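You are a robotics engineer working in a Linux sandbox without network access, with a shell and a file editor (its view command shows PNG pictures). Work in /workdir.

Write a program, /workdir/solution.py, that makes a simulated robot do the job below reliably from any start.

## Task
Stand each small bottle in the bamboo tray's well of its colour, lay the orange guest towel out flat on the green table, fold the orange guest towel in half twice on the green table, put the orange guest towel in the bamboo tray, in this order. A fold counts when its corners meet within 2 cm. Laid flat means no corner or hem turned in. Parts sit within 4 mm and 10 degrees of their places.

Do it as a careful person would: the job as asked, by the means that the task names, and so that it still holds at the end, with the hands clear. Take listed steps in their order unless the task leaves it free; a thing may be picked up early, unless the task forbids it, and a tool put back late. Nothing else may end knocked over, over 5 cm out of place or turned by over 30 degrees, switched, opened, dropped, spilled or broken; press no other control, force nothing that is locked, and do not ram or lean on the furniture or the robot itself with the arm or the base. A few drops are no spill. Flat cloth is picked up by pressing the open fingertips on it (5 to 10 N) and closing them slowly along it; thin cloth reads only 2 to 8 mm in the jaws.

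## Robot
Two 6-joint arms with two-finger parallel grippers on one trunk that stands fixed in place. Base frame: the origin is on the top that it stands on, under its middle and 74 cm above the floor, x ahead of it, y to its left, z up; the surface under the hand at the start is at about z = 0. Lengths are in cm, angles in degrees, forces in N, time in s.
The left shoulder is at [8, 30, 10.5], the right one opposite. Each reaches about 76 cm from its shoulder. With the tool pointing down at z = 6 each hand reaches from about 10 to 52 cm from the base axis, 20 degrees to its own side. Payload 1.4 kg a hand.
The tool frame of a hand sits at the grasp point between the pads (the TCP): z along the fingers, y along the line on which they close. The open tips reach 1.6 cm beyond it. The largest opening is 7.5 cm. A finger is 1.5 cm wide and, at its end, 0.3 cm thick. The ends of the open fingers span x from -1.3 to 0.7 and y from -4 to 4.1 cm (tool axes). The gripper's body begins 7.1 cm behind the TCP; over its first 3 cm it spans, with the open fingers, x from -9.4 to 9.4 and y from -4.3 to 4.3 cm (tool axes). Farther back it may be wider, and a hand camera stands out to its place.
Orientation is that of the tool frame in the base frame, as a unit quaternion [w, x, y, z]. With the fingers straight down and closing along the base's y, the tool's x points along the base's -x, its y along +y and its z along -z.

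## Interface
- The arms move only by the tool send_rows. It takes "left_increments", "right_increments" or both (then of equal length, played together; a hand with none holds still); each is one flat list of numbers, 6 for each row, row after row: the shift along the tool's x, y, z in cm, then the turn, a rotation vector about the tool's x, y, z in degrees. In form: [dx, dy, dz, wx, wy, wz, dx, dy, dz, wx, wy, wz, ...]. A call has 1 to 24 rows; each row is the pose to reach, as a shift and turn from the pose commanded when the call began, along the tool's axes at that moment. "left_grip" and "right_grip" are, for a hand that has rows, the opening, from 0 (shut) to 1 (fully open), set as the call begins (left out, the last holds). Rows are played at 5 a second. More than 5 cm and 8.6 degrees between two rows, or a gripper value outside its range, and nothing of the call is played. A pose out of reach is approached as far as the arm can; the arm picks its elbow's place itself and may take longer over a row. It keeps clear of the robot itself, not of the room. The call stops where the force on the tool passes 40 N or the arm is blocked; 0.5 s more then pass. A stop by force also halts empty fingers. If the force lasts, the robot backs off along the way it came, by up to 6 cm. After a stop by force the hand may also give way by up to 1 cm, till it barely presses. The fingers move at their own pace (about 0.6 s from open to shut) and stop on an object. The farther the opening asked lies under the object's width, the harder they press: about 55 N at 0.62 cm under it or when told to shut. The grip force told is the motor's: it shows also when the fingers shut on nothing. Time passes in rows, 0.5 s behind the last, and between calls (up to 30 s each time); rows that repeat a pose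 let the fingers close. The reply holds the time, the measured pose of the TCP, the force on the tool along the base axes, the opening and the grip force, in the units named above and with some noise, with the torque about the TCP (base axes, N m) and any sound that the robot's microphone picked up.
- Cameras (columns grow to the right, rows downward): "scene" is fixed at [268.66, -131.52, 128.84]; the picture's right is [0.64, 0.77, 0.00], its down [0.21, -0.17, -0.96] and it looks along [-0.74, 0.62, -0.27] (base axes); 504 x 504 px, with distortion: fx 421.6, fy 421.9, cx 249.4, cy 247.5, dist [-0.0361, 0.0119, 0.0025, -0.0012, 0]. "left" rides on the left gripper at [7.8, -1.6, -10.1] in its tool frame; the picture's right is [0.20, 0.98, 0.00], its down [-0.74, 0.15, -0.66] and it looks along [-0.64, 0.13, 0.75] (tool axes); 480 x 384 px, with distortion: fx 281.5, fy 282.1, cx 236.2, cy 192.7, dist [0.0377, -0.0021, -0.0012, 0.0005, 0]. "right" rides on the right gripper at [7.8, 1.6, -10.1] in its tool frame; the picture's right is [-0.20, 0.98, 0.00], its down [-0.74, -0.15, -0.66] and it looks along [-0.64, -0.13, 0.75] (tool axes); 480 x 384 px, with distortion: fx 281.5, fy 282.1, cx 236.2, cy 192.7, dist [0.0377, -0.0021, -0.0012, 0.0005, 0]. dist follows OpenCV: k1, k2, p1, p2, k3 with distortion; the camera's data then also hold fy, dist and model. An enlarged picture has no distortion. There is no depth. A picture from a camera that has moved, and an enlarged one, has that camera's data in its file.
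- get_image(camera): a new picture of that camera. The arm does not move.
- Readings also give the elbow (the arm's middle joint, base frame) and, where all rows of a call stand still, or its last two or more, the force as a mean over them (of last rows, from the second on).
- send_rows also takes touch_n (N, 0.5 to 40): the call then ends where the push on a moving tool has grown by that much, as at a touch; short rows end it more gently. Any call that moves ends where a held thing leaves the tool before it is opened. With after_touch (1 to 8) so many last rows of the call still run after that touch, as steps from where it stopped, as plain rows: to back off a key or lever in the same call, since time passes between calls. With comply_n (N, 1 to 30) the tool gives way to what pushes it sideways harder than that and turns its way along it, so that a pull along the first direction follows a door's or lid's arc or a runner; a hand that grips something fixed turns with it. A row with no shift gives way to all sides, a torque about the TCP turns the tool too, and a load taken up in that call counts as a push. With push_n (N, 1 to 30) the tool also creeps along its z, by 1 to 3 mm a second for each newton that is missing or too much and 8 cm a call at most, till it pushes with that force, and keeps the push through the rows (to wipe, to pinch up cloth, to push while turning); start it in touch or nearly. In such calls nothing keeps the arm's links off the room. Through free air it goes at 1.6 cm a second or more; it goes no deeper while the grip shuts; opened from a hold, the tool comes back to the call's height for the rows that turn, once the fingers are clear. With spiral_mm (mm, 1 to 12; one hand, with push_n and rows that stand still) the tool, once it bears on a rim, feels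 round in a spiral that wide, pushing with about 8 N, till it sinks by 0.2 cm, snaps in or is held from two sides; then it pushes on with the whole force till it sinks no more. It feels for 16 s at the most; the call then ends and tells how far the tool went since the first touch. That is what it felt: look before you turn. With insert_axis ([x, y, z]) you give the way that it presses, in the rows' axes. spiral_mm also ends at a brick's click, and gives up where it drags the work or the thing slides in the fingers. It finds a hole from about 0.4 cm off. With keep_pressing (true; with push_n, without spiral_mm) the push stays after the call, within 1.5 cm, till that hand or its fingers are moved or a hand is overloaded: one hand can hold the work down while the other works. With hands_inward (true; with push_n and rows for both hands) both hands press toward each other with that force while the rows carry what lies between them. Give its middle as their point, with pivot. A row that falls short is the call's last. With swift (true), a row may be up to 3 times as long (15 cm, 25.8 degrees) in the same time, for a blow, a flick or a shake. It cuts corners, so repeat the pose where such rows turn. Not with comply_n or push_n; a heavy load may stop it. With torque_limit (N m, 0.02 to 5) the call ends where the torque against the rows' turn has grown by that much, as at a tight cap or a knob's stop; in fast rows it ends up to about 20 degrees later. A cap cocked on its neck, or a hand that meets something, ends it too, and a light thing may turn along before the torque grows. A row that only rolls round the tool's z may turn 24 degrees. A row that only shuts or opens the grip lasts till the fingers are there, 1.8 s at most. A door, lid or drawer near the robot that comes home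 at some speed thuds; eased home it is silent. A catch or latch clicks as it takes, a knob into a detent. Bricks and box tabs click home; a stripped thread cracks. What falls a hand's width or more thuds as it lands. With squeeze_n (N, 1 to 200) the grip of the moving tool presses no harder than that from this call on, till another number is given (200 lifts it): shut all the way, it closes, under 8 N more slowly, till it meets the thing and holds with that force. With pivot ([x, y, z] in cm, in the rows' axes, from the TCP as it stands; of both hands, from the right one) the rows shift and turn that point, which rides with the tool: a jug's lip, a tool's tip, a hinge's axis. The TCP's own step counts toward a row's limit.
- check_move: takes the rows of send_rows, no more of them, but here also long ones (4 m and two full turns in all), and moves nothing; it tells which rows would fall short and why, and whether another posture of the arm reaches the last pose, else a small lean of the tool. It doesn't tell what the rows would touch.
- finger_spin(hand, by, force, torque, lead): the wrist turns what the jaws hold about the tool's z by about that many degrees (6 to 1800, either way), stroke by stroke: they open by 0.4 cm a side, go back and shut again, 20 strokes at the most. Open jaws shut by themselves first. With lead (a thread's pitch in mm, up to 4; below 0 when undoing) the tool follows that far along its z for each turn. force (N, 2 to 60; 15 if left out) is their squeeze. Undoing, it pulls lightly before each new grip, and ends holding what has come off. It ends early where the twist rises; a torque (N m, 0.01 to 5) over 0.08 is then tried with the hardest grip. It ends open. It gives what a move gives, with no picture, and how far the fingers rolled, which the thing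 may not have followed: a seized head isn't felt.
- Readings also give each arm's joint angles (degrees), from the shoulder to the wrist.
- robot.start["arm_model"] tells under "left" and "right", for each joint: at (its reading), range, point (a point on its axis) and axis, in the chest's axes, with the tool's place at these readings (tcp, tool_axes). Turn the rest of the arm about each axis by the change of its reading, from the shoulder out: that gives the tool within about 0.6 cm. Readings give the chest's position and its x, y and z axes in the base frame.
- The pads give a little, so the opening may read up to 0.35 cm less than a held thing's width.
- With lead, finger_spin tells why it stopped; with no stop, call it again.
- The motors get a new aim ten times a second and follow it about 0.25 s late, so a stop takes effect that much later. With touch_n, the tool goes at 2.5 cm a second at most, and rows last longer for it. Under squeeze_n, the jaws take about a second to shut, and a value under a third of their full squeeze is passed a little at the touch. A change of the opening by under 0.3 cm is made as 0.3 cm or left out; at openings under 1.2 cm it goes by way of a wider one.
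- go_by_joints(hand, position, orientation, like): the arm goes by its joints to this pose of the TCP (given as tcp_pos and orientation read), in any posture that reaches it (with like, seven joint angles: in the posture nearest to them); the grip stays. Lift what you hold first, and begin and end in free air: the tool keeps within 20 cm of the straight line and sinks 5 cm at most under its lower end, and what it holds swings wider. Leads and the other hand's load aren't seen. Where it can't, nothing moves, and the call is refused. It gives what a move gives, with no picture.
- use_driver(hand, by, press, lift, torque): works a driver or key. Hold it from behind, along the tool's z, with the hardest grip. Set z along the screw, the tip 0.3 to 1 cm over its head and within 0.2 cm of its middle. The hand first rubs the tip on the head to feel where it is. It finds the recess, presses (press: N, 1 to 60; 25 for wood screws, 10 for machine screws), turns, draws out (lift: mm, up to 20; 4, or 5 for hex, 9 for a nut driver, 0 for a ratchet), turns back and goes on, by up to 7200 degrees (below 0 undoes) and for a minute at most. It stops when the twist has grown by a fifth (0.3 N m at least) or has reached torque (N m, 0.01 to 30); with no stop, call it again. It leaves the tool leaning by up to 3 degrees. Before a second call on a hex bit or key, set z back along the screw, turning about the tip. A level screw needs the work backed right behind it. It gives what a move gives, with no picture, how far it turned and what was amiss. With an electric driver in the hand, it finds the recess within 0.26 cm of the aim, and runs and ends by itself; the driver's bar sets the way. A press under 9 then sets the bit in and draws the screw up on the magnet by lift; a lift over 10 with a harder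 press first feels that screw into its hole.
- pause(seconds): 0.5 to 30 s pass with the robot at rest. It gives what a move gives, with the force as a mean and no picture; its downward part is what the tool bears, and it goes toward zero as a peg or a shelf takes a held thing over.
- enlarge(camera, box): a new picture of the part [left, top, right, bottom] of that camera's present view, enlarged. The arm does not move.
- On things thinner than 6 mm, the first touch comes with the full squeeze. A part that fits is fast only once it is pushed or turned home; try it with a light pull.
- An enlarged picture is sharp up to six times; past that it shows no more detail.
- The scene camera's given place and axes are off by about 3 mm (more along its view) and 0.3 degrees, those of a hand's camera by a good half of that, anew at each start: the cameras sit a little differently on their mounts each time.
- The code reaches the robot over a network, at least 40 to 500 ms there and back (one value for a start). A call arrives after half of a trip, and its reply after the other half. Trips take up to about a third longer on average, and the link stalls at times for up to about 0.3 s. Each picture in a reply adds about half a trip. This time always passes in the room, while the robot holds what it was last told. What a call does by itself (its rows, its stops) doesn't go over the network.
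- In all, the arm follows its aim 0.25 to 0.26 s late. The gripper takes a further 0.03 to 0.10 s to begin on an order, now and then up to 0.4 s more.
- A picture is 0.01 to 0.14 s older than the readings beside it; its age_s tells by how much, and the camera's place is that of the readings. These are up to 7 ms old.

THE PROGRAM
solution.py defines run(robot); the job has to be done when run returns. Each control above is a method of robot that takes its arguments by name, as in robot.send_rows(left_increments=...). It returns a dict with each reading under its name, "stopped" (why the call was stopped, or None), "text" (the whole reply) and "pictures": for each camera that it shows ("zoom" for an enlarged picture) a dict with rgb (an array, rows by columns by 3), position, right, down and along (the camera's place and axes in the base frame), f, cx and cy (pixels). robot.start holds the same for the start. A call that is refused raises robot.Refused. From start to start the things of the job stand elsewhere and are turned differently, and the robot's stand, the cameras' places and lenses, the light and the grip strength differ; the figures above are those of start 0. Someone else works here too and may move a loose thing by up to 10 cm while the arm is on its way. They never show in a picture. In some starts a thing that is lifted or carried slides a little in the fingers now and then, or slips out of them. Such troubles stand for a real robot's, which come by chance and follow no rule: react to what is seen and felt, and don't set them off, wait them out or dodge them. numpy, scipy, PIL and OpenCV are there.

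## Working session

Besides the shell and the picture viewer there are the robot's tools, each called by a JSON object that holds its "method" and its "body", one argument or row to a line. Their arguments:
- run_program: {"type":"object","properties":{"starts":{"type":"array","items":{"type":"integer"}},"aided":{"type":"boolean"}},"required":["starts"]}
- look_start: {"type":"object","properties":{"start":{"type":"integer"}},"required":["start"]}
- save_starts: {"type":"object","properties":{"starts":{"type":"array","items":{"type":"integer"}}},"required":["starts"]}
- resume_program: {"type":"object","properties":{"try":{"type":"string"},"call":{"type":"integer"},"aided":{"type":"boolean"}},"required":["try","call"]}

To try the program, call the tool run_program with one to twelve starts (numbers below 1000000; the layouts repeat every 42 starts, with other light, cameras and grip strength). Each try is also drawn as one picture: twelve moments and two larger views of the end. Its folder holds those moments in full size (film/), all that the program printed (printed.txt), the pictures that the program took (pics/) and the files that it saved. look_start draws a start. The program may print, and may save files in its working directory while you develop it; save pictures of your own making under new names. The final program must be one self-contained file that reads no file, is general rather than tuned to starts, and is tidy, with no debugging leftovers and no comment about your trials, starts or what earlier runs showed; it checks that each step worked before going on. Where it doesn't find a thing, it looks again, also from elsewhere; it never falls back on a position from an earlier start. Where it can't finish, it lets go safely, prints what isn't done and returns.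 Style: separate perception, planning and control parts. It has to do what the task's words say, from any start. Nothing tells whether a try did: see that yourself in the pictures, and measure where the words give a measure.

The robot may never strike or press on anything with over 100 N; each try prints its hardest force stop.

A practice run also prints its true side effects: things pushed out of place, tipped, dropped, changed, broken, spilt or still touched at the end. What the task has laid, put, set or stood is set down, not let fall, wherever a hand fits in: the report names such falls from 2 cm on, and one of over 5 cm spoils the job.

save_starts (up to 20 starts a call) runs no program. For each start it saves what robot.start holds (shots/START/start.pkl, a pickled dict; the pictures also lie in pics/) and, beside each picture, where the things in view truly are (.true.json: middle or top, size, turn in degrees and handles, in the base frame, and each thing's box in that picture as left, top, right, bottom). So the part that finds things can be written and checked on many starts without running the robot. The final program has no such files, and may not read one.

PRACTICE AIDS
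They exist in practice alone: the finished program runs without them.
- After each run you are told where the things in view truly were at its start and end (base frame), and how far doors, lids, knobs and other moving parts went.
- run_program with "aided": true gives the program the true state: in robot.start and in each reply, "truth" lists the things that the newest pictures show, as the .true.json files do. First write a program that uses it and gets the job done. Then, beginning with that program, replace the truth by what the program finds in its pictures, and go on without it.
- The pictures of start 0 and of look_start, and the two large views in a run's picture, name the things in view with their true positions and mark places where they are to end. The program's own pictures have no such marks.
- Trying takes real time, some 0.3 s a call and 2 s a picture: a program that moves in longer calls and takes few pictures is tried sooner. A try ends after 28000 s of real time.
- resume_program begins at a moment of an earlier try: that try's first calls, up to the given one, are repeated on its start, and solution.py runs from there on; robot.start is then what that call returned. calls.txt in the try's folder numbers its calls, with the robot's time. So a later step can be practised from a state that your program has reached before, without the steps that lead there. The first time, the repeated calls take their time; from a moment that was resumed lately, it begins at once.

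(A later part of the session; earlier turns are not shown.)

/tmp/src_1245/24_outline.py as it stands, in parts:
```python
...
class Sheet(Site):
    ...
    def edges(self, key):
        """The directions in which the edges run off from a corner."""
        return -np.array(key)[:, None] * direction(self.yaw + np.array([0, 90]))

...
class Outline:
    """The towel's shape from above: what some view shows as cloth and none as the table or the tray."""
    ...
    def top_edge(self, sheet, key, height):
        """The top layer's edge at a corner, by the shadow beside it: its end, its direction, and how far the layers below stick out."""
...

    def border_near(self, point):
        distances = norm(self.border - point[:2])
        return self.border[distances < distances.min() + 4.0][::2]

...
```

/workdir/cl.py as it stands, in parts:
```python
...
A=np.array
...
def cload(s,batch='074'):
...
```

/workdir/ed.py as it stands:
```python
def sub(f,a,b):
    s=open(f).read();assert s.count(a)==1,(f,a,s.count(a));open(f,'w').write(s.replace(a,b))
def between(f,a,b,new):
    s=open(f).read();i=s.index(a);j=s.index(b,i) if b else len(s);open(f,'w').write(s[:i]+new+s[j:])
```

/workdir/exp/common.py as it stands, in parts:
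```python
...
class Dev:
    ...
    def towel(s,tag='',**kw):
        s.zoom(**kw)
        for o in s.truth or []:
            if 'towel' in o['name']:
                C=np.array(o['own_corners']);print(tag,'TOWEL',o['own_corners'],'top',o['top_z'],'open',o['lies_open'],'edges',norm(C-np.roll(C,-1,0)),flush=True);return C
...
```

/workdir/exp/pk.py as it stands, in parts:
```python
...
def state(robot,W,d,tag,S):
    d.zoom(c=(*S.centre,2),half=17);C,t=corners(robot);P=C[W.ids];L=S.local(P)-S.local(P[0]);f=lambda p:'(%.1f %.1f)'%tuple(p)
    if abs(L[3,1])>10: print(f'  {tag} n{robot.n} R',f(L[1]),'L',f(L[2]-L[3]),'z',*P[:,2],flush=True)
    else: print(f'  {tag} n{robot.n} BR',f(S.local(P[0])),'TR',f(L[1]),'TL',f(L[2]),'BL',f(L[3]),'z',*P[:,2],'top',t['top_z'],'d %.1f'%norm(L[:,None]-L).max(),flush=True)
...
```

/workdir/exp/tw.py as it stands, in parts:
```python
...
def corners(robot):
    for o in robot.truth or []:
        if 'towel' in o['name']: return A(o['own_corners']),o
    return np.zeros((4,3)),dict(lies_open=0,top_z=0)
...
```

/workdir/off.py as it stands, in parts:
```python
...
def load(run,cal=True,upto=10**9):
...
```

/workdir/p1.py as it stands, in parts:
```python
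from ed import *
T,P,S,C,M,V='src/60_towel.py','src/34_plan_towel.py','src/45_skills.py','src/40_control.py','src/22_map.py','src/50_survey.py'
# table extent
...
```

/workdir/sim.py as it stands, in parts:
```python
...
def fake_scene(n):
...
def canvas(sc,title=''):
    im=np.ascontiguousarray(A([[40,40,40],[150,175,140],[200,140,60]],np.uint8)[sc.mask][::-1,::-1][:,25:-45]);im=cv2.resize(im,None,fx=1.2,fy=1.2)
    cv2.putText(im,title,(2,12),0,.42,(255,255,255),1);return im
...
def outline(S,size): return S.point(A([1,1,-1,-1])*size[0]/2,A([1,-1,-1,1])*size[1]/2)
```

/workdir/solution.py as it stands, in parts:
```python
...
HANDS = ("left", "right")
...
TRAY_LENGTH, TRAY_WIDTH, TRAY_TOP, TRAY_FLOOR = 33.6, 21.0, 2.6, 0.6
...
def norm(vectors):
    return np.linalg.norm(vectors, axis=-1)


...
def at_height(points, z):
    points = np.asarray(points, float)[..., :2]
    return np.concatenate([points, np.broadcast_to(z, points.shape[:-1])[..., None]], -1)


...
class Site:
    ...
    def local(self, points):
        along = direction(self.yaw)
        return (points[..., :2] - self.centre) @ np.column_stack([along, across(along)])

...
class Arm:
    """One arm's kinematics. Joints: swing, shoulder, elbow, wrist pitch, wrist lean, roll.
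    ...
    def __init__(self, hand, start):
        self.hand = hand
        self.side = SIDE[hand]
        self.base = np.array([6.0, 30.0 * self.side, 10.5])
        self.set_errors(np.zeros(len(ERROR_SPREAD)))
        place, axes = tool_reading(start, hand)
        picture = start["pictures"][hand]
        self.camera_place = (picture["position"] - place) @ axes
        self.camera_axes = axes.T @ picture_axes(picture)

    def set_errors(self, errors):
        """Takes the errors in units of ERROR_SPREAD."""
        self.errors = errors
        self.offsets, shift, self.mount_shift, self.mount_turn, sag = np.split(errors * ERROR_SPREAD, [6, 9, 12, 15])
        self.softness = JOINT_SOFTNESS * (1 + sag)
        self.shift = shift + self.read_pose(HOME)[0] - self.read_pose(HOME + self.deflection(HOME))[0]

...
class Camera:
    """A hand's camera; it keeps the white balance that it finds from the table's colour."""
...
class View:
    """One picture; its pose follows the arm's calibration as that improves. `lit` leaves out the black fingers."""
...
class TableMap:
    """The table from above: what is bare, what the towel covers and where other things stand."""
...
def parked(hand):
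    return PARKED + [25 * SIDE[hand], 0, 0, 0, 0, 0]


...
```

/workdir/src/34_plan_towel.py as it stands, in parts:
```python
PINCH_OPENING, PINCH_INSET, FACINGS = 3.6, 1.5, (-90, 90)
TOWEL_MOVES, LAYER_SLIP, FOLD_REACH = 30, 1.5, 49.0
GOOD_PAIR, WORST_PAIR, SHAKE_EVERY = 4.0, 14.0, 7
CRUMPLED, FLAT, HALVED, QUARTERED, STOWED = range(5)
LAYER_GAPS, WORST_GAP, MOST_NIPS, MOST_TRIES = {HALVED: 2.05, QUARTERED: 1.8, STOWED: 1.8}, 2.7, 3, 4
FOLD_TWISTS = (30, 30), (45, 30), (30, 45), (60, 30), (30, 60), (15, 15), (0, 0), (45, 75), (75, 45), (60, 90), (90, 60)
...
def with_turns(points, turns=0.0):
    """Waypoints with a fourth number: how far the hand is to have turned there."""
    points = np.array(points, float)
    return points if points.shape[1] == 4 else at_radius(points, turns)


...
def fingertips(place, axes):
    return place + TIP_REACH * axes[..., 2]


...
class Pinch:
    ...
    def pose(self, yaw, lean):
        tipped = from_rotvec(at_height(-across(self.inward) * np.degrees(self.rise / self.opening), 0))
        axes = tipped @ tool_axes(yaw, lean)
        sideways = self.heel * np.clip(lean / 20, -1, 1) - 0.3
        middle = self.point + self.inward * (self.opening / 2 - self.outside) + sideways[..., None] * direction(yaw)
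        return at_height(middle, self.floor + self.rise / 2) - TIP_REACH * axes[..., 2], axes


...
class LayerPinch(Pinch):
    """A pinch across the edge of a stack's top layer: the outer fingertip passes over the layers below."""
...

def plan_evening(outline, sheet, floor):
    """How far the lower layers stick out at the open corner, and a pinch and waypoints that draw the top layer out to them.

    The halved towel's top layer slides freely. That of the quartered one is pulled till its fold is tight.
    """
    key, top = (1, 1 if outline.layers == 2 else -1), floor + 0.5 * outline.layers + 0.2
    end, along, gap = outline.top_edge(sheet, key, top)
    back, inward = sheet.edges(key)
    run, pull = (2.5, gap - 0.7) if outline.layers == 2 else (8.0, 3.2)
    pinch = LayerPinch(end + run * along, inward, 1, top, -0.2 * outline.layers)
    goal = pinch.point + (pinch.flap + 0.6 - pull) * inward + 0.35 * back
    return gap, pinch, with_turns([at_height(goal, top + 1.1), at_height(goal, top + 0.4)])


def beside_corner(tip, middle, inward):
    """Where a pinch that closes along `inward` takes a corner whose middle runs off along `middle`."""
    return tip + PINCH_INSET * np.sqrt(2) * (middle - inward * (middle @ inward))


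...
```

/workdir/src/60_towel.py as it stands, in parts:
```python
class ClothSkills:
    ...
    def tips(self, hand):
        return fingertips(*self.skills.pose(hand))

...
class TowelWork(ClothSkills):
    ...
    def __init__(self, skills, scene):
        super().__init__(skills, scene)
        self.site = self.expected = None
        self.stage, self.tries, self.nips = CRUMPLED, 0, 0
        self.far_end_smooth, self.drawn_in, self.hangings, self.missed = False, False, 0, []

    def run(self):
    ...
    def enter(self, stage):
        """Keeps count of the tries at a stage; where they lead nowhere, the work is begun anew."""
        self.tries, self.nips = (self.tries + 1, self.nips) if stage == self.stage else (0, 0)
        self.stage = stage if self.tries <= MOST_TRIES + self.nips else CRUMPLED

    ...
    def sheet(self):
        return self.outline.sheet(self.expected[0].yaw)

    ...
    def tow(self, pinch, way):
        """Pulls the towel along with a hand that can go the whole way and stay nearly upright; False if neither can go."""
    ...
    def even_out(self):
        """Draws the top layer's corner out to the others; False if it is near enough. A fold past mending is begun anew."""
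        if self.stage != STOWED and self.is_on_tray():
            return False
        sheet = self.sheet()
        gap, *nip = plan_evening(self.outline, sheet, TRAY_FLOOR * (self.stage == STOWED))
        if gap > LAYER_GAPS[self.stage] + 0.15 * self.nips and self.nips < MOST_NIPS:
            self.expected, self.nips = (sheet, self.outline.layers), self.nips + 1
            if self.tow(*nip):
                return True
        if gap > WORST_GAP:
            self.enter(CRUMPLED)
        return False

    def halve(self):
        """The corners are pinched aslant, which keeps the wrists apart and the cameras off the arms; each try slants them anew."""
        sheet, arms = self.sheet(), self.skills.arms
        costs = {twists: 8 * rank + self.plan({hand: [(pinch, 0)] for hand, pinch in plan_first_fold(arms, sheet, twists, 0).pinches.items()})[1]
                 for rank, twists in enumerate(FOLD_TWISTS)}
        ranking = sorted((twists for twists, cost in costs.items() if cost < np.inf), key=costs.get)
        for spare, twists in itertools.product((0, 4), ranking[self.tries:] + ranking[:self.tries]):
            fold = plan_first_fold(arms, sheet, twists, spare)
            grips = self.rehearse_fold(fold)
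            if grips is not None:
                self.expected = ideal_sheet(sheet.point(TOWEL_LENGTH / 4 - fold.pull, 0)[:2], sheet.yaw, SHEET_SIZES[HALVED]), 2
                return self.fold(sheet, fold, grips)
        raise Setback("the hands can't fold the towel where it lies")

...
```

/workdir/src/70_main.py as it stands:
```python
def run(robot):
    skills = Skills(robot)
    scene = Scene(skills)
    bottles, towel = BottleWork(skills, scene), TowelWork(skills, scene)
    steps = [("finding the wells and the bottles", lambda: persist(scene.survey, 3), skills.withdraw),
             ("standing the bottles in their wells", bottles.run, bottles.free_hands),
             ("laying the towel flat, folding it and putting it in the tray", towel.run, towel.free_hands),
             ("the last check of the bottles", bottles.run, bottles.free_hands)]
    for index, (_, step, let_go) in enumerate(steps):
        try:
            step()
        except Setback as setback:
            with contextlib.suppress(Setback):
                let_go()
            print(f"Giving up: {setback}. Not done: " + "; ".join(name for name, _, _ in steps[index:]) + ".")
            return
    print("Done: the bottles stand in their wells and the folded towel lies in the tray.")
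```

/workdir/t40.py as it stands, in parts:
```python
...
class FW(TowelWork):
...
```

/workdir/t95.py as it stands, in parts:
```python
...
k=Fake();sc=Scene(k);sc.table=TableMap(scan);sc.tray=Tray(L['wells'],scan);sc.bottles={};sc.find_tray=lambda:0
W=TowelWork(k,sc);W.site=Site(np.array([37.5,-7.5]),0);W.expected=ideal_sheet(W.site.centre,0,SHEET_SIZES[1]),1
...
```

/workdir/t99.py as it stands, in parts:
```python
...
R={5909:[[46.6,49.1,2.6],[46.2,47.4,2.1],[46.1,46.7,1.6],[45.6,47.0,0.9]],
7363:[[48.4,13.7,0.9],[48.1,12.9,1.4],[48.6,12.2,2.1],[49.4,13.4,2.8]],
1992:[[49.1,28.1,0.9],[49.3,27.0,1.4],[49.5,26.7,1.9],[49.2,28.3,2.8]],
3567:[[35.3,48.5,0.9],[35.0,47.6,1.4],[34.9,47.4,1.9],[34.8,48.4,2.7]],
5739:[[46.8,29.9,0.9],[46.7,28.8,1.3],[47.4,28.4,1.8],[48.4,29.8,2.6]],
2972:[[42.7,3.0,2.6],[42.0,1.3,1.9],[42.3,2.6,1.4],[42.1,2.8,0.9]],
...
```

```bash
cd /workdir; cat exp/pk.py | head -50; for r in 060 061 062 063 066 067 068 069 070 071; do d=$(ls -d runs/${r}_start*); echo "== $d"; tail -14 $d/solution.py | cut -c1-260; cut -c1-170 $d/printed.txt | tail -12; done 2>&1 | tail -170
```

```text
def ident(C):
    o=np.argsort(C[:,0]);near,far=o[:2],o[2:];near=near[np.argsort(C[near,1])];far=far[np.argsort(C[far,1])];return [far[0],near[0],near[1],far[1]]
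def state(robot,W,d,tag,S):
    d.zoom(c=(*S.centre,2),half=17);C,t=corners(robot);P=C[W.ids];L=S.local(P)-S.local(P[0]);f=lambda p:'(%.1f %.1f)'%tuple(p)
    if abs(L[3,1])>10: print(f'  {tag} n{robot.n} R',f(L[1]),'L',f(L[2]-L[3]),'z',*P[:,2],flush=True)
    else: print(f'  {tag} n{robot.n} BR',f(S.local(P[0])),'TR',f(L[1]),'TL',f(L[2]),'BL',f(L[3]),'z',*P[:,2],'top',t['top_z'],'d %.1f'%norm(L[:,None]-L).max(),flush=True)
def press(W,spot,floor,opening,push):
    k=W.skills;P=[(Pinch(spot[:2]-1.1*u,u,floor=floor),0) for u in direction(np.arange(0,180,30))]
    grips=min((W.plan({h:P}) for h in HANDS),key=lambda p:p[1])[0];(h,(pinch,q)),=grips.items();p,R=k.arms[h].pose(q)
    k.travel(h,hovering(k.arms[h],q),opening);k.glide({h:[(p+4*UP,R),(p+1.6*UP,R)]},2.0);k.glide({h:[(p+1*UP,R)]},SLOW)
    o=dict(push_n=push,insert_axis=(-UP@R).tolist())
    k.hold_still([h],12,**o);return h,o
def stroke(W,spot,floor,pull,push):
    k=W.skills;h,o=press(W,spot,floor,0,push);a=W.tips(h);F=k.force(h)
    if norm(pull)>0: k.shift({h:at_height(pull,0)},0.3,**o)
    print('   stroke',h[0],push,'z %.1f'%a[2],'F',F.round(0),k.force(h).round(0),'moved',(W.tips(h)-a).round(1),end='')
    k.shift({h:2.5*UP});k.withdraw()
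def try_top(W,spot,opening,steps):
    k=W.skills;h,o=press(W,spot,1.2,opening,7);z=W.tips(h)[2]
    for w in np.linspace(opening,0,steps+1)[1:]: k.set_jaws({h:w},2 if w else 4,**(o if steps>1 else {}))
    k.shift({h:2.5*UP});print(f' top {opening}/{steps} z{z:.1f} w{k.width(h)}',end='');k.shift({h:-1.5*UP});k.set_jaws({h:opening});k.shift({h:3*UP});k.withdraw()

def resume_at(robot,size,layers):
    k,sc,d,W=wboot(robot);W.site=Site(A([34.5,0.]),0);d.zoom();C,t=corners(robot);c=A(t['centre'][:2])
    W.expected=ideal_sheet(c,27,SHEET_SIZES[size]),layers;trace_spread(robot,W,d);W.review(size)
    S=W.sheet();C=corners(robot)[0];L=S.local(C)
    W.ids=list(np.argsort(C[:,2])) if layers==4 else [0,1,2,3]
    return k,sc,d,W,S
def comb(W,point,inward,layers,floor,by,push=7,lift=True):
    k=W.skills;P=Pinch(point,inward,layers,floor)
    grips=min((W.plan({h:[(P,0)]}) for h in HANDS),key=lambda p:p[1])[0];(h,(pinch,q)),=grips.items();p,R=k.arms[h].pose(q)
    k.travel(h,hovering(k.arms[h],q),P.opening);k.glide({h:[(p+4*UP,R),(p+2.2*UP,R)]},2.0);k.glide({h:[(p+1.2*UP,R)]},SLOW)
    o=dict(push_n=push,insert_axis=(-UP@R).tolist());k.hold_still([h],12,**o);a=W.tips(h);w=P.opening
    print('  comb',h,'z %.1f'%a[2],'miss',(k.pose(h)[0]-p).round(1),k.force(h).round(),end=' ')
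    n=int(np.ceil(by/1.2))
    for i in range(n):
        w-=by/n;k.shift({h:at_height(-inward*by/n/2,0)},grips={h:w})
    print('moved',(W.tips(h)-a).round(1),k.width(h),k.force(h).round())
    return h
def off(W,h):
    W.skills.shift({h:3*UP});W.skills.withdraw()
TW=dict(t=45)
def diagonal_fold(sheet):
    along=direction(sheet.yaw);way=-across(along);t=TW['t'];tip=sheet.corners[1,1]
    inward=direction(sheet.yaw-90-t)
    left=corner_pinch(tip+0.5*way,direction(sheet.yaw-135),inward);left=Pinch(left.point-0.5*inward,inward,2)
    off=left.point-tip
    pinches={'left':left,'right':Pinch(sheet.corners[-1,1]+2.2*along,way,2)}
    goals={'left':sheet.corners[1,-1]+off-2*way*(off@way)-1.0*way,'right':sheet.corners[-1,-1]+2.0*along-1.0*way}
    return Fold(pinches,goals,way,TOWEL_WIDTH)
    k,sc,d,W=wboot(robot);W.site=Site(A([34.5,0.]),0);d.zoom();C,t=corners(robot);W.ids=list(np.argsort(C[:,2]))
    S=ideal_sheet(A([35,-7.3]),28,SHEET_SIZES[3]);W.sheet=lambda:S;state(robot,W,d,'packet',S);back,inward=S.edges((1,-1))
    BL=lambda:corners(robot)[0][W.ids][3,:2];v=variant()%2;print('variant',v)
    if v: nip(robot,W,d,BL()+1.8*back,inward,3.8,0.6,3.5,2.0)
    else: nip(robot,W,d,BL()+1.8*back,inward,3.8,1.1,6,2.0,1.0)
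  packet n4 BR (9.7 -6.5) TR (-0.0 -0.9) TL (0.8 -1.0) BL (0.6 0.9) z 0.3 0.8 1.3 2.0 top 3.8 d 1.9
variant 0
   pressed (-1.6 2.0 1.5) TR (-0.0 -0.9 0.9) TL (0.8 -1.0 1.6) BL (0.9 1.2 2.5) w 3.77 BR [ 9.7 -6.4]
   shut (-1.6 3.4 1.3) TR (-0.0 -0.9 0.9) TL (0.9 -0.9 1.7) BL (-1.6 3.6 3.1) w 0.26 BR [ 9.6 -6.6]
   lifted (-1.5 3.8 3.2) TR (-0.2 -0.9 0.8) TL (0.8 -1.1 1.4) BL (-1.6 4.1 4.9) w 0.26 BR [ 9.7 -6.7]
   pulled (-1.2 3.0 3.1) TR (-0.2 -0.9 0.8) TL (0.7 -1.2 1.4) BL (-1.3 3.5 4.8) w 0.26 BR [ 9.3 -7.9]
  nipped n25 BR (9.3 -7.9) TR (-0.2 -0.9) TL (0.7 -1.2) BL (1.1 0.6) z 0.3 0.8 1.3 2.4 top 3.9 d 2.0
== runs/063_start51
    hook(W,'shut',lambda r:tell('shut'),lambda:tell('pressed'))
    def carry(ways,pace=3.0,checked=True):
        (h,way),=ways.items();way=with_turns(way);t=0;tell('lifted')
        for part in (way[:5],way[5:-2],way[-2:-1],way[-1:]) if steps else (way,):
            if len(part): ClothSkills.carry(W,{h:part-[0,0,0,t]},pace);t=part[-1,3];tell('tow')
    W.carry=carry;return tell
@guarded
def run(robot):
    k,sc,d,W,S=resume_at(robot,3,4);st=lambda tag:state(robot,W,d,tag,S);st('packet')
    tell=watch_stow(robot,W,d,S)
    def let_go(away):
        (h,pinch),=W.held.items();d.pic(h);k.set_jaws({h:pinch.opening},3);tell('open');d.pic(h);k.shift({h:at_height(1.5*away,1)});tell('away');k.shift({h:3*UP});tell('up');d.pic(h);W.held={};k.withdraw()
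    W.let_go=let_go
    W.stow();W.review(3);S=W.sheet();st('tray')
   pressed tips z 0.8 (-0.1 -0.9) (0.2 -1.5) (-0.2 0.6) top 3.8 w 5.1
w 0.87    shut tips z 1.1 (-0.2 -1.0) (0.3 -1.6) (-0.1 0.6) top 3.8 w 0.87
   lifted tips z 2.7 (-0.1 -0.9) (0.2 -1.5) (-0.1 0.6) top 5.0 w 0.81
   tow tips z 5.9 (-0.2 -0.9) (0.1 -1.5) (0.0 0.6) top 8.5 w 0.81
   tow tips z 6.2 (-0.4 -0.9) (-0.2 -1.5) (0.1 0.6) top 9.0 w 0.78
   tow tips z 6.0 (-0.3 -0.5) (0.0 -1.0) (0.2 0.9) top 8.8 w 0.78
   tow tips z 3.2 (-0.3 -0.5) (-0.0 -0.9) (0.2 1.1) top 6.0 w 0.78
   open tips z 3.1 (-0.4 -0.5) (-0.0 -0.9) (0.1 1.2) top 4.6 w 5.13
   away tips z 4.1 (-0.4 -0.5) (-0.0 -0.9) (0.1 1.2) top 4.3 w 5.13
   up tips z 7.1 (-0.4 -0.5) (-0.0 -0.9) (0.1 1.2) top 4.3 w 5.13
 n65 t836 S3>4 0.26 sz [22.6 14.3] rag 1.8 at [34. 36.] -6 off (-0.3 -0.5) (0.1 -0.9) (-0.0 1.2) d 2.1
  tray n67 BR (10.6 -6.6) TR (-0.3 -0.5) TL (0.1 -0.9) BL (-0.0 1.2) z 0.9 1.4 1.9 2.7 top 4.3 d 2.1
== runs/066_start51
    W.carry=carry;return tell
VAR={66:(1.2,0),67:(0,1.2),68:(2.2,0)}
@guarded
def run(robot):
    k,sc,d,W,S=resume_at(robot,2,2);extra,first=VAR.get(variant(),(1.2,0));print('variant',extra,first)
    def shut(pressing):
        if first: k.shift({h:at_height(p.inward*first,0) for h,p in W.held.items() if h=='left'})
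        for hand,pinch in W.held.items():
            openings=np.linspace(pinch.opening,0.5*pinch.layers,4)
            for before,after in zip(openings,openings[1:]):
                k.shift({hand:at_height(pinch.inward*((before-after)/2+extra/3*(hand=='left')),0)},grips={hand:after if after>openings[-1] else 0})
        k.set_jaws(dict.fromkeys(W.held,0),4)
    W.shut=shut;watch_fold(robot,W,d)
    W.quarter();W.review(2);S=W.sheet();state(robot,W,d,'packet',S)
 n14 t608 S2>2 0.52 sz [21.3 28.2] rag 0.4 at [31. -2.] 28 off (-0.0 -0.9) (0.2 -1.3) d 1.3
variant 1.2 0
  fold 0    pressed (-2.1 -1.5 0.4) T (0.0 -1.4 1.0) B (-0.1 -0.2 0.7) BR (0.4 -27.7 0.3)
   shut (-2.8 -3.9 0.5) T (-0.8 -3.6 2.1) B (-1.2 -3.5 1.5) BR (0.2 -27.5 0.3)
   down (-1.7 2.8 2.9) T (-0.1 3.2 4.6) B (-0.4 3.1 3.9) BR (0.0 0.0 0.3)
 n56 t679 S2>3 0.28 sz [22.1 14.6] rag 0.4 at [35. -8.] 25 off (0.1 -0.8) (0.0 -1.4) (-0.7 0.6) d 2.2
  packet n58 BR (10.5 -6.2) TR (0.1 -0.8) TL (0.0 -1.4) BL (-0.7 0.6) z 0.3 0.8 1.4 2.1 top 2.9 d 2.2
== runs/067_start51
    def carry(ways,pace=3.0,checked=True):
        (h,way),=ways.items();way=with_turns(way);t=0;tell('lifted')
        for part in (way[:5],way[5:-2],way[-2:-1],way[-1:]) if steps else (way,):
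            if len(part): ClothSkills.carry(W,{h:part-[0,0,0,t]},pace);t=part[-1,3];tell('tow')
    W.carry=carry;return tell
VAR={67:[(2.5,4.0),(1.2,2.0),(-0.7,1.0)],68:[(3.0,5.0),(1.0,4.5)],69:[(2.5,5.0),(-1.5,3.0),(-0.7,0.8)]}
@guarded
def run(robot):
    global turning_over
    k,sc,d,W,S=resume_at(robot,2,2);v=VAR[variant()];print('variant',v);old=turning_over
    def turning_over(ends,way,length,layers):
        return old(ends,way,length,layers)[0],{hand:[at_height(end-back*way,z) for back,z in v] for hand,end in ends.items()}
    watch_fold(robot,W,d)
    W.quarter();W.review(2);S=W.sheet();state(robot,W,d,'packet',S)
 n14 t608 S2>2 0.52 sz [21.4 28.2] rag 0.4 at [31. -2.] 28 off (-0.0 -0.9) (0.2 -1.3) d 1.3
variant [(2.5, 4.0), (1.2, 2.0), (-0.7, 1.0)]
  fold 0    pressed (-2.2 -1.4 0.3) T (0.0 -1.5 1.0) B (-0.2 -0.2 0.7) BR (0.3 -27.7 0.3)
w 0.43 0.61    shut (-2.6 -2.8 0.5) T (-0.7 -2.6 2.0) B (-1.2 -2.4 1.8) BR (0.3 -27.2 0.3)
   down (-0.6 3.4 1.4) T (1.4 3.7 3.0) B (0.9 3.8 2.7) BR (0.0 0.0 0.3)
 n57 t679 S2>3 0.28 sz [22.2 14.6] rag 0.5 at [35. -9.] 26 off (-0.1 -0.9) (0.5 -0.8) (0.5 1.3) d 2.2
  packet n59 BR (9.8 -6.6) TR (-0.1 -0.9) TL (0.5 -0.8) BL (0.5 1.3) z 0.3 0.8 1.3 2.1 top 3.7 d 2.2
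== runs/068_start51
    def carry(ways,pace=3.0,checked=True):
        (h,way),=ways.items();way=with_turns(way);t=0;tell('lifted')
        for part in (way[:5],way[5:-2],way[-2:-1],way[-1:]) if steps else (way,):
            if len(part): ClothSkills.carry(W,{h:part-[0,0,0,t]},pace);t=part[-1,3];tell('tow')
    W.carry=carry;return tell
VAR={67:[(2.5,4.0),(1.2,2.0),(-0.7,1.0)],68:[(3.0,5.0),(1.0,4.5)],69:[(2.5,5.0),(-1.5,3.0),(-0.7,0.8)]}
@guarded
def run(robot):
    global turning_over
    k,sc,d,W,S=resume_at(robot,2,2);v=VAR[variant()];print('variant',v);old=turning_over
    def turning_over(ends,way,length,layers):
        return old(ends,way,length,layers)[0],{hand:[at_height(end-back*way,z) for back,z in v] for hand,end in ends.items()}
    watch_fold(robot,W,d)
    W.quarter();W.review(2);S=W.sheet();state(robot,W,d,'packet',S)
 n14 t608 S2>2 0.52 sz [21.5 28.2] rag 0.4 at [31. -2.] 28 off (-0.0 -0.9) (0.2 -1.3) d 1.3
variant [(3.0, 5.0), (1.0, 4.5)]
  fold 0    pressed (-2.1 -1.4 0.4) T (-0.0 -1.4 1.0) B (-0.2 -0.2 0.7) BR (0.3 -27.7 0.3)
w 0.41 0.55    shut (-2.6 -2.8 0.6) T (-0.7 -2.5 2.1) B (-1.2 -2.4 1.7) BR (0.2 -27.2 0.3)
   down (-1.6 3.0 4.5) T (0.1 3.5 6.1) B (-0.3 3.5 5.7) BR (0.0 0.0 0.3)
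 n56 t677 S2>3 0.29 sz [22.4 15.1] rag 0.7 at [35. -7.] 27 off (-0.0 -0.9) (0.4 -1.7) (0.3 0.8) d 2.4
  packet n58 BR (10.3 -6.2) TR (-0.0 -0.9) TL (0.4 -1.7) BL (0.3 0.8) z 0.3 0.8 1.4 2.0 top 4.3 d 2.4
== runs/069_start51
    W.carry=carry;return tell
def true_nip(robot,W,d,run=2.3,way=((1.5,0,1.1),(1.5,0,.4)),floor=0,opening=3.8):
    """way: (pull outward, pull backward, height above the top) from where the shut tips are"""
    S=W.sheet();back,inward=S.edges((1,-1));C=corners(robot)[0][W.ids];B=C[3,:2];sb=(B-S.corners[1,-1])@inward;top=floor+2.2
    P=LayerPinch(B+run*back-sb*run/24*inward,inward,1,top,-0.8);P.opening=opening
    at=P.point+(opening-.95)*inward
    ok=W.tow(P,with_turns([at_height(at-a*inward+b*back,top+z) for a,b,z in way]))
    W.expected=S,4;W.look(S.point(*rim_of(SHEET_SIZES[3]).T)[::4,:2],4);S=W.sheet();print(f' yaw {S.yaw:.0f} sb {W.outline.setback(S,(1,-1),top)[0]:.1f}',end='');state(robot,W,d,f'nip {ok}',S)
VAR={69:[dict(way=((3.2,.5,1.1),(3.2,.5,.4)))]*2,70:[dict(run=9,way=((3.2,.3,1.1),(3.2,.3,.4)))]*2,71:[dict(run=4,way=((-1,0,7),(1,.3,5),(2.5,.3,2),(2.5,.3,.4)))]*2}
@guarded
def run(robot):
    k,sc,d,W,S=resume_at(robot,2,2);v=VAR[variant()];print('variant',v[0])
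    W.quarter();W.review(2);S=W.sheet();state(robot,W,d,'packet',S)
    for kw in v: true_nip(robot,W,d,**kw)
 n14 t607 S2>2 0.52 sz [21.3 28.3] rag 0.4 at [31. -2.] 28 off (-0.0 -0.9) (0.2 -1.3) d 1.3
variant {'way': ((3.2, 0.5, 1.1), (3.2, 0.5, 0.4))}
  fold 0 STOPPED 27 stopped in row 3 (right hand): the held thing left the tool; the commanded pose is now the
w 0.41 0.49  n53 t679 S2>3 0.28 sz [22.3 14.8] rag 0.6 at [35. -8.] 27 off (-0.1 -0.8) (-0.1 -1.8) (-0.0 0.6) d 2.4
  packet n55 BR (10.5 -5.8) TR (-0.1 -0.8) TL (-0.1 -1.8) BL (-0.0 0.6) z 0.3 0.8 1.3 2.1 top 2.7 d 2.4
w 0.32  yaw 26 sb 2.3  nip True n80 BR (10.7 -6.1) TR (-0.0 -0.8) TL (-0.1 -1.7) BL (-0.3 0.3) z 0.3 0.8 1.3 2.0 top 3.0 d 2.0
w 0.38  yaw 24 sb 2.1  nip True n107 BR (10.9 -5.7) TR (-0.0 -0.8) TL (-0.1 -1.7) BL (-0.5 -0.2) z 0.3 0.8 1.3 2.2 top 3.1 d 1.7
== runs/070_start51
    W.carry=carry;return tell
def true_nip(robot,W,d,run=2.3,way=((1.5,0,1.1),(1.5,0,.4)),floor=0,opening=3.8):
    """way: (pull outward, pull backward, height above the top) from where the shut tips are"""
    S=W.sheet();back,inward=S.edges((1,-1));C=corners(robot)[0][W.ids];B=C[3,:2];sb=(B-S.corners[1,-1])@inward;top=floor+2.2
    P=LayerPinch(B+run*back-sb*run/24*inward,inward,1,top,-0.8);P.opening=opening
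    at=P.point+(opening-.95)*inward
    ok=W.tow(P,with_turns([at_height(at-a*inward+b*back,top+z) for a,b,z in way]))
    W.expected=S,4;W.look(S.point(*rim_of(SHEET_SIZES[3]).T)[::4,:2],4);S=W.sheet();print(f' yaw {S.yaw:.0f} sb {W.outline.setback(S,(1,-1),top)[0]:.1f}',end='');state(robot,W,d,f'nip {ok}',S)
VAR={69:[dict(way=((3.2,.5,1.1),(3.2,.5,.4)))]*2,70:[dict(run=9,way=((3.2,.3,1.1),(3.2,.3,.4)))]*2,71:[dict(run=4,way=((-1,0,7),(1,.3,5),(2.5,.3,2),(2.5,.3,.4)))]*2}
@guarded
def run(robot):
    k,sc,d,W,S=resume_at(robot,2,2);v=VAR[variant()];print('variant',v[0])
    W.quarter();W.review(2);S=W.sheet();state(robot,W,d,'packet',S)
    for kw in v: true_nip(robot,W,d,**kw)
 n14 t608 S2>2 0.52 sz [21.4 28.2] rag 0.3 at [31. -2.] 28 off (-0.0 -0.9) (0.2 -1.3) d 1.3
variant {'run': 9, 'way': ((3.2, 0.3, 1.1), (3.2, 0.3, 0.4))}
  fold 0 w 0.41 0.43  n52 t678 S2>3 0.28 sz [21.9 14.8] rag 0.4 at [35. -8.] 27 off (-0.0 -0.9) (-0.0 -2.0) (-0.4 0.8) d 2.8
  packet n54 BR (10.6 -5.8) TR (-0.0 -0.9) TL (-0.0 -2.0) BL (-0.4 0.8) z 0.3 0.8 1.2 2.1 top 3.1 d 2.8
w 0.26  yaw 26 sb 1.6  nip True n79 BR (10.8 -5.9) TR (-0.1 -0.9) TL (-0.2 -1.9) BL (-0.4 -0.3) z 0.3 0.8 1.2 2.1 top 3.1 d 1.9
w 0.35  yaw 27 sb 2.0  nip True n107 BR (10.6 -6.0) TR (-0.0 -1.0) TL (-0.4 -1.9) BL (0.1 -0.3) z 0.3 0.8 1.2 2.1 top 3.0 d 2.0
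== runs/071_start51
    W.carry=carry;return tell
def true_nip(robot,W,d,run=2.3,way=((1.5,0,1.1),(1.5,0,.4)),floor=0,opening=3.8):
    """way: (pull outward, pull backward, height above the top) from where the shut tips are"""
    S=W.sheet();back,inward=S.edges((1,-1));C=corners(robot)[0][W.ids];B=C[3,:2];sb=(B-S.corners[1,-1])@inward;top=floor+2.2
    P=LayerPinch(B+run*back-sb*run/24*inward,inward,1,top,-0.8);P.opening=opening
    at=P.point+(opening-.95)*inward
    ok=W.tow(P,with_turns([at_height(at-a*inward+b*back,top+z) for a,b,z in way]))
    W.expected=S,4;W.look(S.point(*rim_of(SHEET_SIZES[3]).T)[::4,:2],4);S=W.sheet();print(f' yaw {S.yaw:.0f} sb {W.outline.setback(S,(1,-1),top)[0]:.1f}',end='');state(robot,W,d,f'nip {ok}',S)
VAR={69:[dict(way=((3.2,.5,1.1),(3.2,.5,.4)))]*2,70:[dict(run=9,way=((3.2,.3,1.1),(3.2,.3,.4)))]*2,71:[dict(run=4,way=((-1,0,7),(1,.3,5),(2.5,.3,2),(2.5,.3,.4)))]*2}
@guarded
def run(robot):
    k,sc,d,W,S=resume_at(robot,2,2);v=VAR[variant()];print('variant',v[0])
    W.quarter();W.review(2);S=W.sheet();state(robot,W,d,'packet',S)
    for kw in v: true_nip(robot,W,d,**kw)
 n14 t608 S2>2 0.52 sz [21.3 28.3] rag 0.4 at [31. -2.] 28 off (-0.0 -0.9) (0.2 -1.3) d 1.3
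variant {'run': 4, 'way': ((-1, 0, 7), (1, 0.3, 5), (2.5, 0.3, 2), (2.5, 0.3, 0.4))}
  fold 0 STOPPED 27 stopped in row 3 (right hand): the held thing left the tool; the commanded pose is now the
w 0.41 0.78  n52 t676 S2>3 0.28 sz [22.6 14.7] rag 0.5 at [35. -7.] 26 off (0.0 -0.9) (0.3 -1.5) (0.0 0.3) d 1.8
  packet n54 BR (10.3 -6.1) TR (0.0 -0.9) TL (0.3 -1.5) BL (0.0 0.3) z 0.3 0.8 1.3 2.1 top 3.7 d 1.8
w 0.26  yaw 26 sb 2.2  nip True n79 BR (10.2 -6.1) TR (-0.0 -1.0) TL (0.2 -1.5) BL (1.0 0.3) z 0.3 0.8 1.3 2.2 top 3.4 d 2.0
w 0.26  yaw 24 sb 1.2  nip True n106 BR (10.6 -6.1) TR (-0.0 -1.0) TL (0.1 -1.5) BL (0.2 -0.3) z 0.3 0.8 1.4 2.8 top 3.5 d 1.5
```

```bash
cd /workdir; for d in runs/07[234]*; do f=$d/log.pkl; [ -f $f ] || f=$d/printed.txt; echo "$d $(tail -1 $d/calls.txt | cut -d' ' -f1-2) $(stat -c '%y | %z' $f | cut -c12-19,36-38,50-58) state $(stat -c '%y' $d/state.pkl 2>/dev/null | cut -c12-19) dir $(stat -c '%w' $d | cut -c12-19) pic0 $(stat -c '%w' $d/pics/000_left.png | cut -c12-19) calls $(stat -c '%w' $d/calls.txt | cut -c12-19)"; done; ls -la --time-style=full-iso runs/074_start246/ | head
```

```text
runs/072_start47 316 650.5 10:32:21 | 10:32:21. state 10:14:11 dir 10:14:05 pic0 10:14:06 calls 10:32:46
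runs/072_start48 655 1239.2 10:46:34 | 10:46:34. state 10:13:31 dir 10:13:26 pic0 10:13:26 calls 10:47:15
runs/072_start51 364 717.8 10:34:08 | 10:34:08. state 10:13:35 dir 10:13:29 pic0 10:13:30 calls 10:34:32
runs/072_start52 333 592.2 10:31:41 | 10:31:41. state 10:14:09 dir 10:14:04 pic0 10:14:05 calls 10:32:05
runs/072_start54 332 588.5 10:32:39 | 10:32:39. state 10:13:37 dir 10:13:32 pic0 10:13:32 calls 10:32:59
runs/072_start55 367 690.3 10:34:05 | 10:34:05. state 10:13:31 dir 10:13:27 pic0 10:13:27 calls 10:34:27
runs/072_start57 290 527.0 10:30:20 | 10:30:20. state 10:14:10 dir 10:14:05 pic0 10:14:06 calls 10:30:44
runs/072_start60 293 530.5 10:31:18 | 10:31:18. state 10:13:33 dir 10:13:28 pic0 10:13:28 calls 10:31:39
runs/072_start61 339 700.6 10:33:02 | 10:33:02. state 10:14:14 dir 10:14:09 pic0 10:14:10 calls 10:33:29
runs/072_start63 306 555.6 10:32:01 | 10:32:01. state 10:13:35 dir 10:13:29 pic0 10:13:30 calls 10:32:21
runs/072_start70 439 777.0 10:35:36 | 10:35:36. state 10:14:16 dir 10:14:11 pic0 10:14:12 calls 10:36:03
runs/072_start74 729 1677.8 10:56:24 | 10:56:24. state 10:14:15 dir 10:14:10 pic0 10:14:11 calls 10:57:39
runs/073_start103 830 1564.2 11:54:42 | 11:54:42. state 11:25:47 dir 11:07:05 pic0 11:07:06 calls 11:55:56
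runs/073_start104 1138 2229.7 12:28:38 | 12:28:38. state 11:22:00 dir 11:07:06 pic0 11:07:06 calls 12:30:39
runs/073_start110 754 1395.9 11:48:31 | 11:48:31. state 11:23:44 dir 11:07:55 pic0 11:07:56 calls 11:50:04
runs/073_start112 707 1451.4 11:52:24 | 11:52:24. state 11:23:00 dir 11:07:06 pic0 11:07:06 calls 11:53:55
runs/073_start113 1432 2696.5 12:37:33 | 12:37:33. state 11:20:57 dir 11:07:55 pic0 11:07:55 calls 12:39:55
runs/073_start116 827 1808.4 12:01:18 | 12:01:18. state 11:24:49 dir 11:07:49 pic0 11:07:50 calls 12:03:04
runs/073_start121 739 1405.1 11:53:11 | 11:53:11. state 11:21:52 dir 11:07:02 pic0 11:07:02 calls 11:54:29
runs/073_start123 1141 2339.3 12:29:56 | 12:29:56. state 11:20:50 dir 11:07:07 pic0 11:07:07 calls 12:31:58
runs/073_start90 960 1953.4 12:10:31 | 12:10:31. state 11:21:36 dir 11:07:50 pic0 11:07:51 calls 12:12:26
runs/073_start96 1146 2428.1 12:32:22 | 12:32:22. state 11:23:48 dir 11:07:03 pic0 11:07:03 calls 12:34:21
runs/074_start1992 582 1200.5 13:40:51 | 13:40:51. state  dir 12:57:38 pic0 12:57:39 calls 13:42:16
runs/074_start246 573 1146.8 13:41:32 | 13:41:32. state  dir 12:56:49 pic0 12:56:50 calls 13:42:58
runs/074_start2972 651 1259.2 13:42:49 | 13:42:49. state  dir 12:57:31 pic0 12:57:31 calls 13:43:58
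runs/074_start3567 755 1482.9 13:51:03 | 13:51:03. state  dir 12:57:42 pic0 12:57:43 calls 13:52:20
runs/074_start5739 785 1569.6 13:52:20 | 13:52:20. state  dir 12:56:49 pic0 12:56:49 calls 13:53:32
runs/074_start5909 1043 2075.7 14:18:33 | 14:18:33. state  dir 12:57:39 pic0 12:57:40 calls 14:20:31
runs/074_start7097 691 1406.3 13:50:58 | 13:50:58. state  dir 12:56:44 pic0 12:56:45 calls 13:52:05
runs/074_start7254 638 1271.7 13:42:19 | 13:42:19. state  dir 12:56:43 pic0 12:56:44 calls 13:43:50
runs/074_start7363 679 1338.9 13:45:46 | 13:45:46. state  dir 12:56:49 pic0 12:56:49 calls 13:47:02
runs/074_start8164 1279 2508.3 14:39:14 | 14:39:14. state  dir 12:56:46 pic0 12:56:46 calls 14:41:07
total 1272
drwxr-xr-x   4 agent agent    4096 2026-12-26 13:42:58.488698980 +0000 .
drwxr-xr-x 214 agent agent   12288 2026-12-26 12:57:42.860820936 +0000 ..
-rw-r--r--   1 agent agent   12510 1970-01-01 00:00:00.000000000 +0000 calls.txt
drwxr-xr-x   2 agent agent    4096 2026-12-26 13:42:58.284698989 +0000 film
-rw-r--r--   1 agent agent 1110940 1970-01-01 00:00:00.000000000 +0000 film.png
drwxr-xr-x   2 agent agent   12288 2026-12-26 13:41:22.108703308 +0000 pics
-rw-r--r--   1 agent agent      78 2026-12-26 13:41:32.176702856 +0000 printed.txt
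-rw-r--r--   1 agent agent  133607 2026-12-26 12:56:49.552906231 +0000 solution.py
```

```bash
cd /workdir; export OMP_NUM_THREADS=1; cat > p2.py <<'E'
from ed import *
T,P,O='src/60_towel.py','src/34_plan_towel.py','src/24_outline.py'
sub(O,'''    def border_near(self''','''    def overhang(self, end, back, inward, gap):
        """How far the top layer reaches along its edge past the strip, `gap` wide, that sticks out beside it."""
        runs, depths = ((self.border[~self.is_hidden] - end) @ np.transpose([back, inward])).T
        top, strip = (runs[(runs < 3.5) & (depths > low) & (depths < high)] for low, high in ((0.4, 2.5), (-0.65 * gap, -0.3 * gap)))
        return np.clip(np.percentile(strip, 25) - np.median(top), 0, 1.5) if len(top) and len(strip) else 0.0

    def border_near(self''')
E
python3 p2.py; cat > t102.py <<'E'
from cl import *
def show(tag,o,S,fl,C):
    key=(1,-1);end,al,gap=o.top_edge(S,key,fl+2.2);b,i=S.edges(key);a=o.overhang(end,b,i,gap)
    C=A(C);lo=C[:,2].argmin();hi=C[:,2].argmax();step=1 if (hi-lo)%4==3 else -1;C=C[[(lo+step*j)%4 for j in range(4)]][:,:2];L=S.local(C);out=L[:,1].argmin()
    print(tag,'gap %.1f a %.1f est %.2f | true gap %.1f a %.1f d %.2f'%(gap,a,np.hypot(gap,a),L[3,1]-L[out,1],L[3,0]-L[out,0],norm(C[:,None]-C).max()),flush=True)
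if sys.argv[1]=='c':
  for s in R:
    arms,V,mk,tab,T=cload(s);vs=[mk(e) for e in V[-5:-3]];o=Outline(vs,tab,4);show(s,o,o.sheet(0),TRAY_FLOOR,R[s])
else:
  for d in sorted(glob.glob(sys.argv[1])):
    run=d[5:];txt=open(d+'/printed.txt').read().split('UNSTOW')[0];ns=[(int(n),int(st),float(y)) for n,st,y in re.findall(r' n(\d+) t\d+ S[234]>([34]) .*?\] (-?\d+) off',txt)]
    if not ns: continue
    start,log=pickle.load(open(d+'/log.pkl','rb'));st=pickle.load(open(d+'/state.pkl','rb'));arms={h:Arm(h,start) for h in HANDS};cams={h:Camera(arms[h],start['pictures'][h]) for h in HANDS}
    for h in HANDS: arms[h].set_errors(st['errors'][h])
    tab=TableMap.__new__(TableMap);tab.inside=lambda p:np.ones(p.shape[:-1])*9;tab.room=tab.inside
    for n,stage,y in ns:
        es=[(h,r) for h,r in log if n-14<=r['n']<=n][-3:];es=[(h,r) for h,r in es if r['n']>=es[-1][1]['n']-8]
        tr=[o for h,r in es for o in r['truth'] or [] if 'towel' in o['name']]
        if len(es)<2 or not tr: continue
        o=Outline([View(cams[h],r['pictures'][h]) for h,r in es],tab,4);show(f'{run} {n} S{stage}',o,o.sheet(y),TRAY_FLOOR*(stage==4),tr[-1]['own_corners'])
E
(timeout 60 python3 t102.py c > /tmp/c1.txt 2>&1; timeout 40 python3 t102.py 'runs/073*' > /tmp/c3.txt 2>&1 ) & timeout 70 python3 t102.py 'runs/072*' > /tmp/c2.txt 2>&1; wait; cat /tmp/c1.txt; cat /tmp/c[123].txt | grep "est" > /tmp/all.txt; tail -3 /tmp/c2.txt;  python3 - <<'E'
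import re,numpy as np
X=np.array([re.findall(r'gap (\S+) a (\S+) est (\S+) \| true gap (\S+) a (\S+) d (\S+)',l)[0] for l in open('/tmp/all.txt')],float)
X=X[X[:,5]<3.2];print(len(X))
for n,e in (('gap',X[:,0]),('est',X[:,2])): print(n,'err mean %.2f sd %.2f'%((e-X[:,5]).mean(),(e-X[:,5]).std()),[(t,int(((e<t)&(X[:,5]>2.0)).sum()),int(((e>=t)&(X[:,5]<=2.0)).sum())) for t in (1.6,1.7,1.8,1.9,2.0,2.1,2.2,2.3,2.4)],'bad',(X[:,5]>2).sum())
print('a corr',np.corrcoef(X[:,1],np.maximum(X[:,4],0))[0,1],(X[:,1]-np.maximum(X[:,4],0)).mean(),(X[:,1]-np.maximum(X[:,4],0)).std())
E
grep -l "time.time()" runs/*/solution.py | wc -l; grep -h "time.time()-" runs/*/solution.py | sort | uniq -c | sort -rn | head -5 | cut -c1-220
```

```text
5909 gap 2.4 a 0.6 est 2.48 | true gap 2.4 a 0.6 d 2.45
7363 gap 1.4 a 0.0 est 1.40 | true gap 1.4 a 0.3 d 1.51
1992 gap 1.7 a 0.1 est 1.70 | true gap 1.6 a -0.2 d 1.63
3567 gap 1.3 a 0.0 est 1.30 | true gap 0.9 a -0.4 d 1.17
5739 gap 1.4 a 1.4 est 2.00 | true gap 1.6 a 0.7 d 1.97
2972 gap 2.0 a 0.0 est 2.00 | true gap 1.8 a 0.4 d 1.84
7097 gap 1.9 a 1.0 est 2.16 | true gap 2.1 a 1.0 d 2.33
7254 gap 0.8 a 0.0 est 0.80 | true gap 0.9 a -0.9 d 1.80
246 gap 1.7 a 1.4 est 2.23 | true gap 1.6 a 0.6 d 2.25
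8164 gap 1.7 a 0.2 est 1.71 | true gap 1.8 a 0.2 d 1.84
072_start70 388 S4 gap 2.1 a 0.1 est 2.10 | true gap 2.2 a -0.4 d 2.28
072_start70 413 S4 gap 1.7 a 0.0 est 1.70 | true gap 1.8 a -0.0 d 1.81
072_start70 438 S4 gap 2.0 a 0.3 est 2.02 | true gap 1.9 a 0.3 d 1.92
80
gap err mean -0.23 sd 0.54 [(1.6, 4, 16), (1.7, 5, 14), (1.8, 8, 9), (1.9, 8, 8), (2.0, 13, 6), (2.1, 20, 4), (2.2, 24, 1), (2.3, 25, 1), (2.4, 28, 0)] bad 42
est err mean -0.14 sd 0.48 [(1.6, 3, 18), (1.7, 4, 15), (1.8, 6, 10), (1.9, 7, 9), (2.0, 10, 8), (2.1, 17, 5), (2.2, 21, 2), (2.3, 24, 1), (2.4, 27, 0)] bad 42
a corr 0.5145685603648833 0.17125 0.3377105824518977
191
      2         print(h,np.array(q),'got',q_of(h,r[h+'_joint angles'])-q,'dp',r[h+'_tcp_pos']-p,'F',r[h+'_wrist_force'],r['clock'],r['stopped'],round(time.time()-t,1))
      1         t=time.time();im=robot.get_image(camera=h);print('   pic',round(time.time()-t,1),im['clock']);log.append((h,q,r,im))
      1         t=time.time();im=robot.get_image(camera=h);print('   pic',round(time.time()-t,1));log.append((h,q,r,im))
```

```bash
cd /workdir; export OMP_NUM_THREADS=1; cat > p3.py <<'E'
from ed import *
T,P='src/60_towel.py','src/34_plan_towel.py'
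between(P,"def plan_evening","def beside_corner",'''def plan_evening(outline, sheet, floor, is_tight):
    """How far the top layer's corner lies from those below, and the (pinch, waypoints) that draw it out to them, the best first.

    The halved towel's top layer slides freely. That of the quartered one is pulled near its middle
    till its fold is tight, and from then on near the corner.
    """
    key, top = (1, 1 if outline.layers == 2 else -1), floor + 0.5 * outline.layers + 0.2
    end, along, gap = outline.top_edge(sheet, key, top)
    back, inward = sheet.edges(key)

    def nip(run, pull, slide=0.35):
        pinch = LayerPinch(end + run * along, inward, 1, top, -0.2 * outline.layers)
        goal = pinch.point + (pinch.flap + 0.6 - pull) * inward + slide * back
        return pinch, with_turns([at_height(goal, top + 1.1), at_height(goal, top + 0.4)])

    if outline.layers == 2:
        return gap, [nip(2.5, gap - 0.7)]
    overhang = outline.overhang(end, back, inward, gap)
    nips = [nip(8.0, 3.2, 0.35 + 0.3 * overhang), nip(3.0, 3.2, 0.4 + 0.6 * overhang)]
    return np.hypot(gap, overhang), nips[::-1] if is_tight else nips


''')
sub(P,"LAYER_GAPS, WORST_GAP, MOST_NIPS, MOST_TRIES = {HALVED: 2.05, QUARTERED: 1.8, STOWED: 1.8}, 2.7, 3, 4","LAYER_GAPS, WORST_GAPS = {HALVED: 2.05, QUARTERED: 1.8, STOWED: 1.8}, {HALVED: 2.7, QUARTERED: 2.25, STOWED: 2.25}\nFOLD_LIMIT, MOST_NIPS, MOST_TRIES = 2.0, 3, 4")
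sub(P,"FOLD_REACH = 30,","FOLD_REACH = 48,")
between(T,"        gap, *nip = plan_evening","    def halve",'''        self.gap, nips = plan_evening(self.outline, sheet, TRAY_FLOOR * (self.stage == STOWED), self.nips > 0)
        if self.gap > LAYER_GAPS[self.stage] + 0.08 * self.nips and self.nips < MOST_NIPS:
            self.expected, self.nips = (sheet, self.outline.layers), self.nips + 1
            if any(self.tow(*nip) for nip in nips):
                return True
        if self.gap > WORST_GAPS[self.stage] + self.leeway:
            print(f"Beginning the towel anew: its corners lie {self.gap:.1f} cm apart.")
            self.leeway += 0.2
            self.enter(CRUMPLED)
        return False

''')
sub(T,"        self.stage, self.tries, self.nips = CRUMPLED, 0, 0\n","        self.stage, self.tries, self.nips = CRUMPLED, 0, 0\n        self.gap, self.leeway = np.inf, 0.0\n")
sub('src/70_main.py','''    print("Done: the bottles stand in their wells and the folded towel lies in the tray.")''','''    print(f"The bottles stand in their wells and the folded towel lies in the tray, its corners about {towel.gap:.1f} cm apart.")
    print("Done." if towel.gap <= FOLD_LIMIT else f"Not done: bringing the towel's corners within {FOLD_LIMIT:.0f} cm.")''')
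E
python3 p3.py && ./build.sh && cp solution.py /tmp/sol_B.py && (python3 t95.py 2>&1 | tail -12 | tr '\n' ';' &) ; cat > t103.py <<'E'
from sim import *
import cl
exec(open('t40.py').read().split('for n in eval')[0].split('from sim import *')[1])
for s in (7097,246,5909):
    arms,V,mk,tab,T=cl.cload(s);vs=[mk(e) for e in V[-5:-3]];k,sc=fake_scene(s%42);W=FW(k,sc);W.outline=Outline(vs,tab,4);W.S=W.outline.sheet(0);W.im=canvas(sc,'');W.note=str(s);W.stage=STOWED
    for i in range(4):
        for h in HANDS: k.q[h]=parked(h)
        k.w=dict.fromkeys(HANDS,.4);r=W.even_out();W.note+=f' {r} {W.gap:.2f} S{W.stage} '+(str(W.S.local(W.tips("left")).round(1)) if 0 else '')+str([(h,W.S.local(fingertips(*k.arms[h].pose(p[-1]))).round(1).tolist()) for h,p in k.log[-5].items()])
    print(W.note)
E
python3 t103.py
```

```text
7097 [l16/12 >14/8] True 2.16 S4 [('left', [2.8, -6.5])] [l16/12 >14/7] True 2.16 S4 [('left', [7.4, -6.1])] [l16/12 >14/7] True 2.16 S4 [('left', [7.4, -6.1])] False 2.16 S4 [('left', [7.4, -6.1])]
246 [l-8/12 >-9/4] True 2.23 S4 [('left', [2.6, -6.5])] [l-7/13 >-8/4] True 2.23 S4 [('left', [7.1, -6.3])] [l-7/13 >-8/4] True 2.23 S4 [('left', [7.1, -6.3])] False 2.23 S4 [('left', [7.1, -6.3])]
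Beginning the towel anew: its corners lie 2.5 cm apart.
5909 [l4/12 >1/4] True 2.48 S4 [('left', [3.0, -5.7])] [l4/14 >3/4] True 2.48 S4 [('left', [7.7, -5.3])] [l4/14 >3/4] True 2.48 S4 [('left', [7.7, -5.3])] False 2.48 S0 [('left', [7.7, -5.3])]
```

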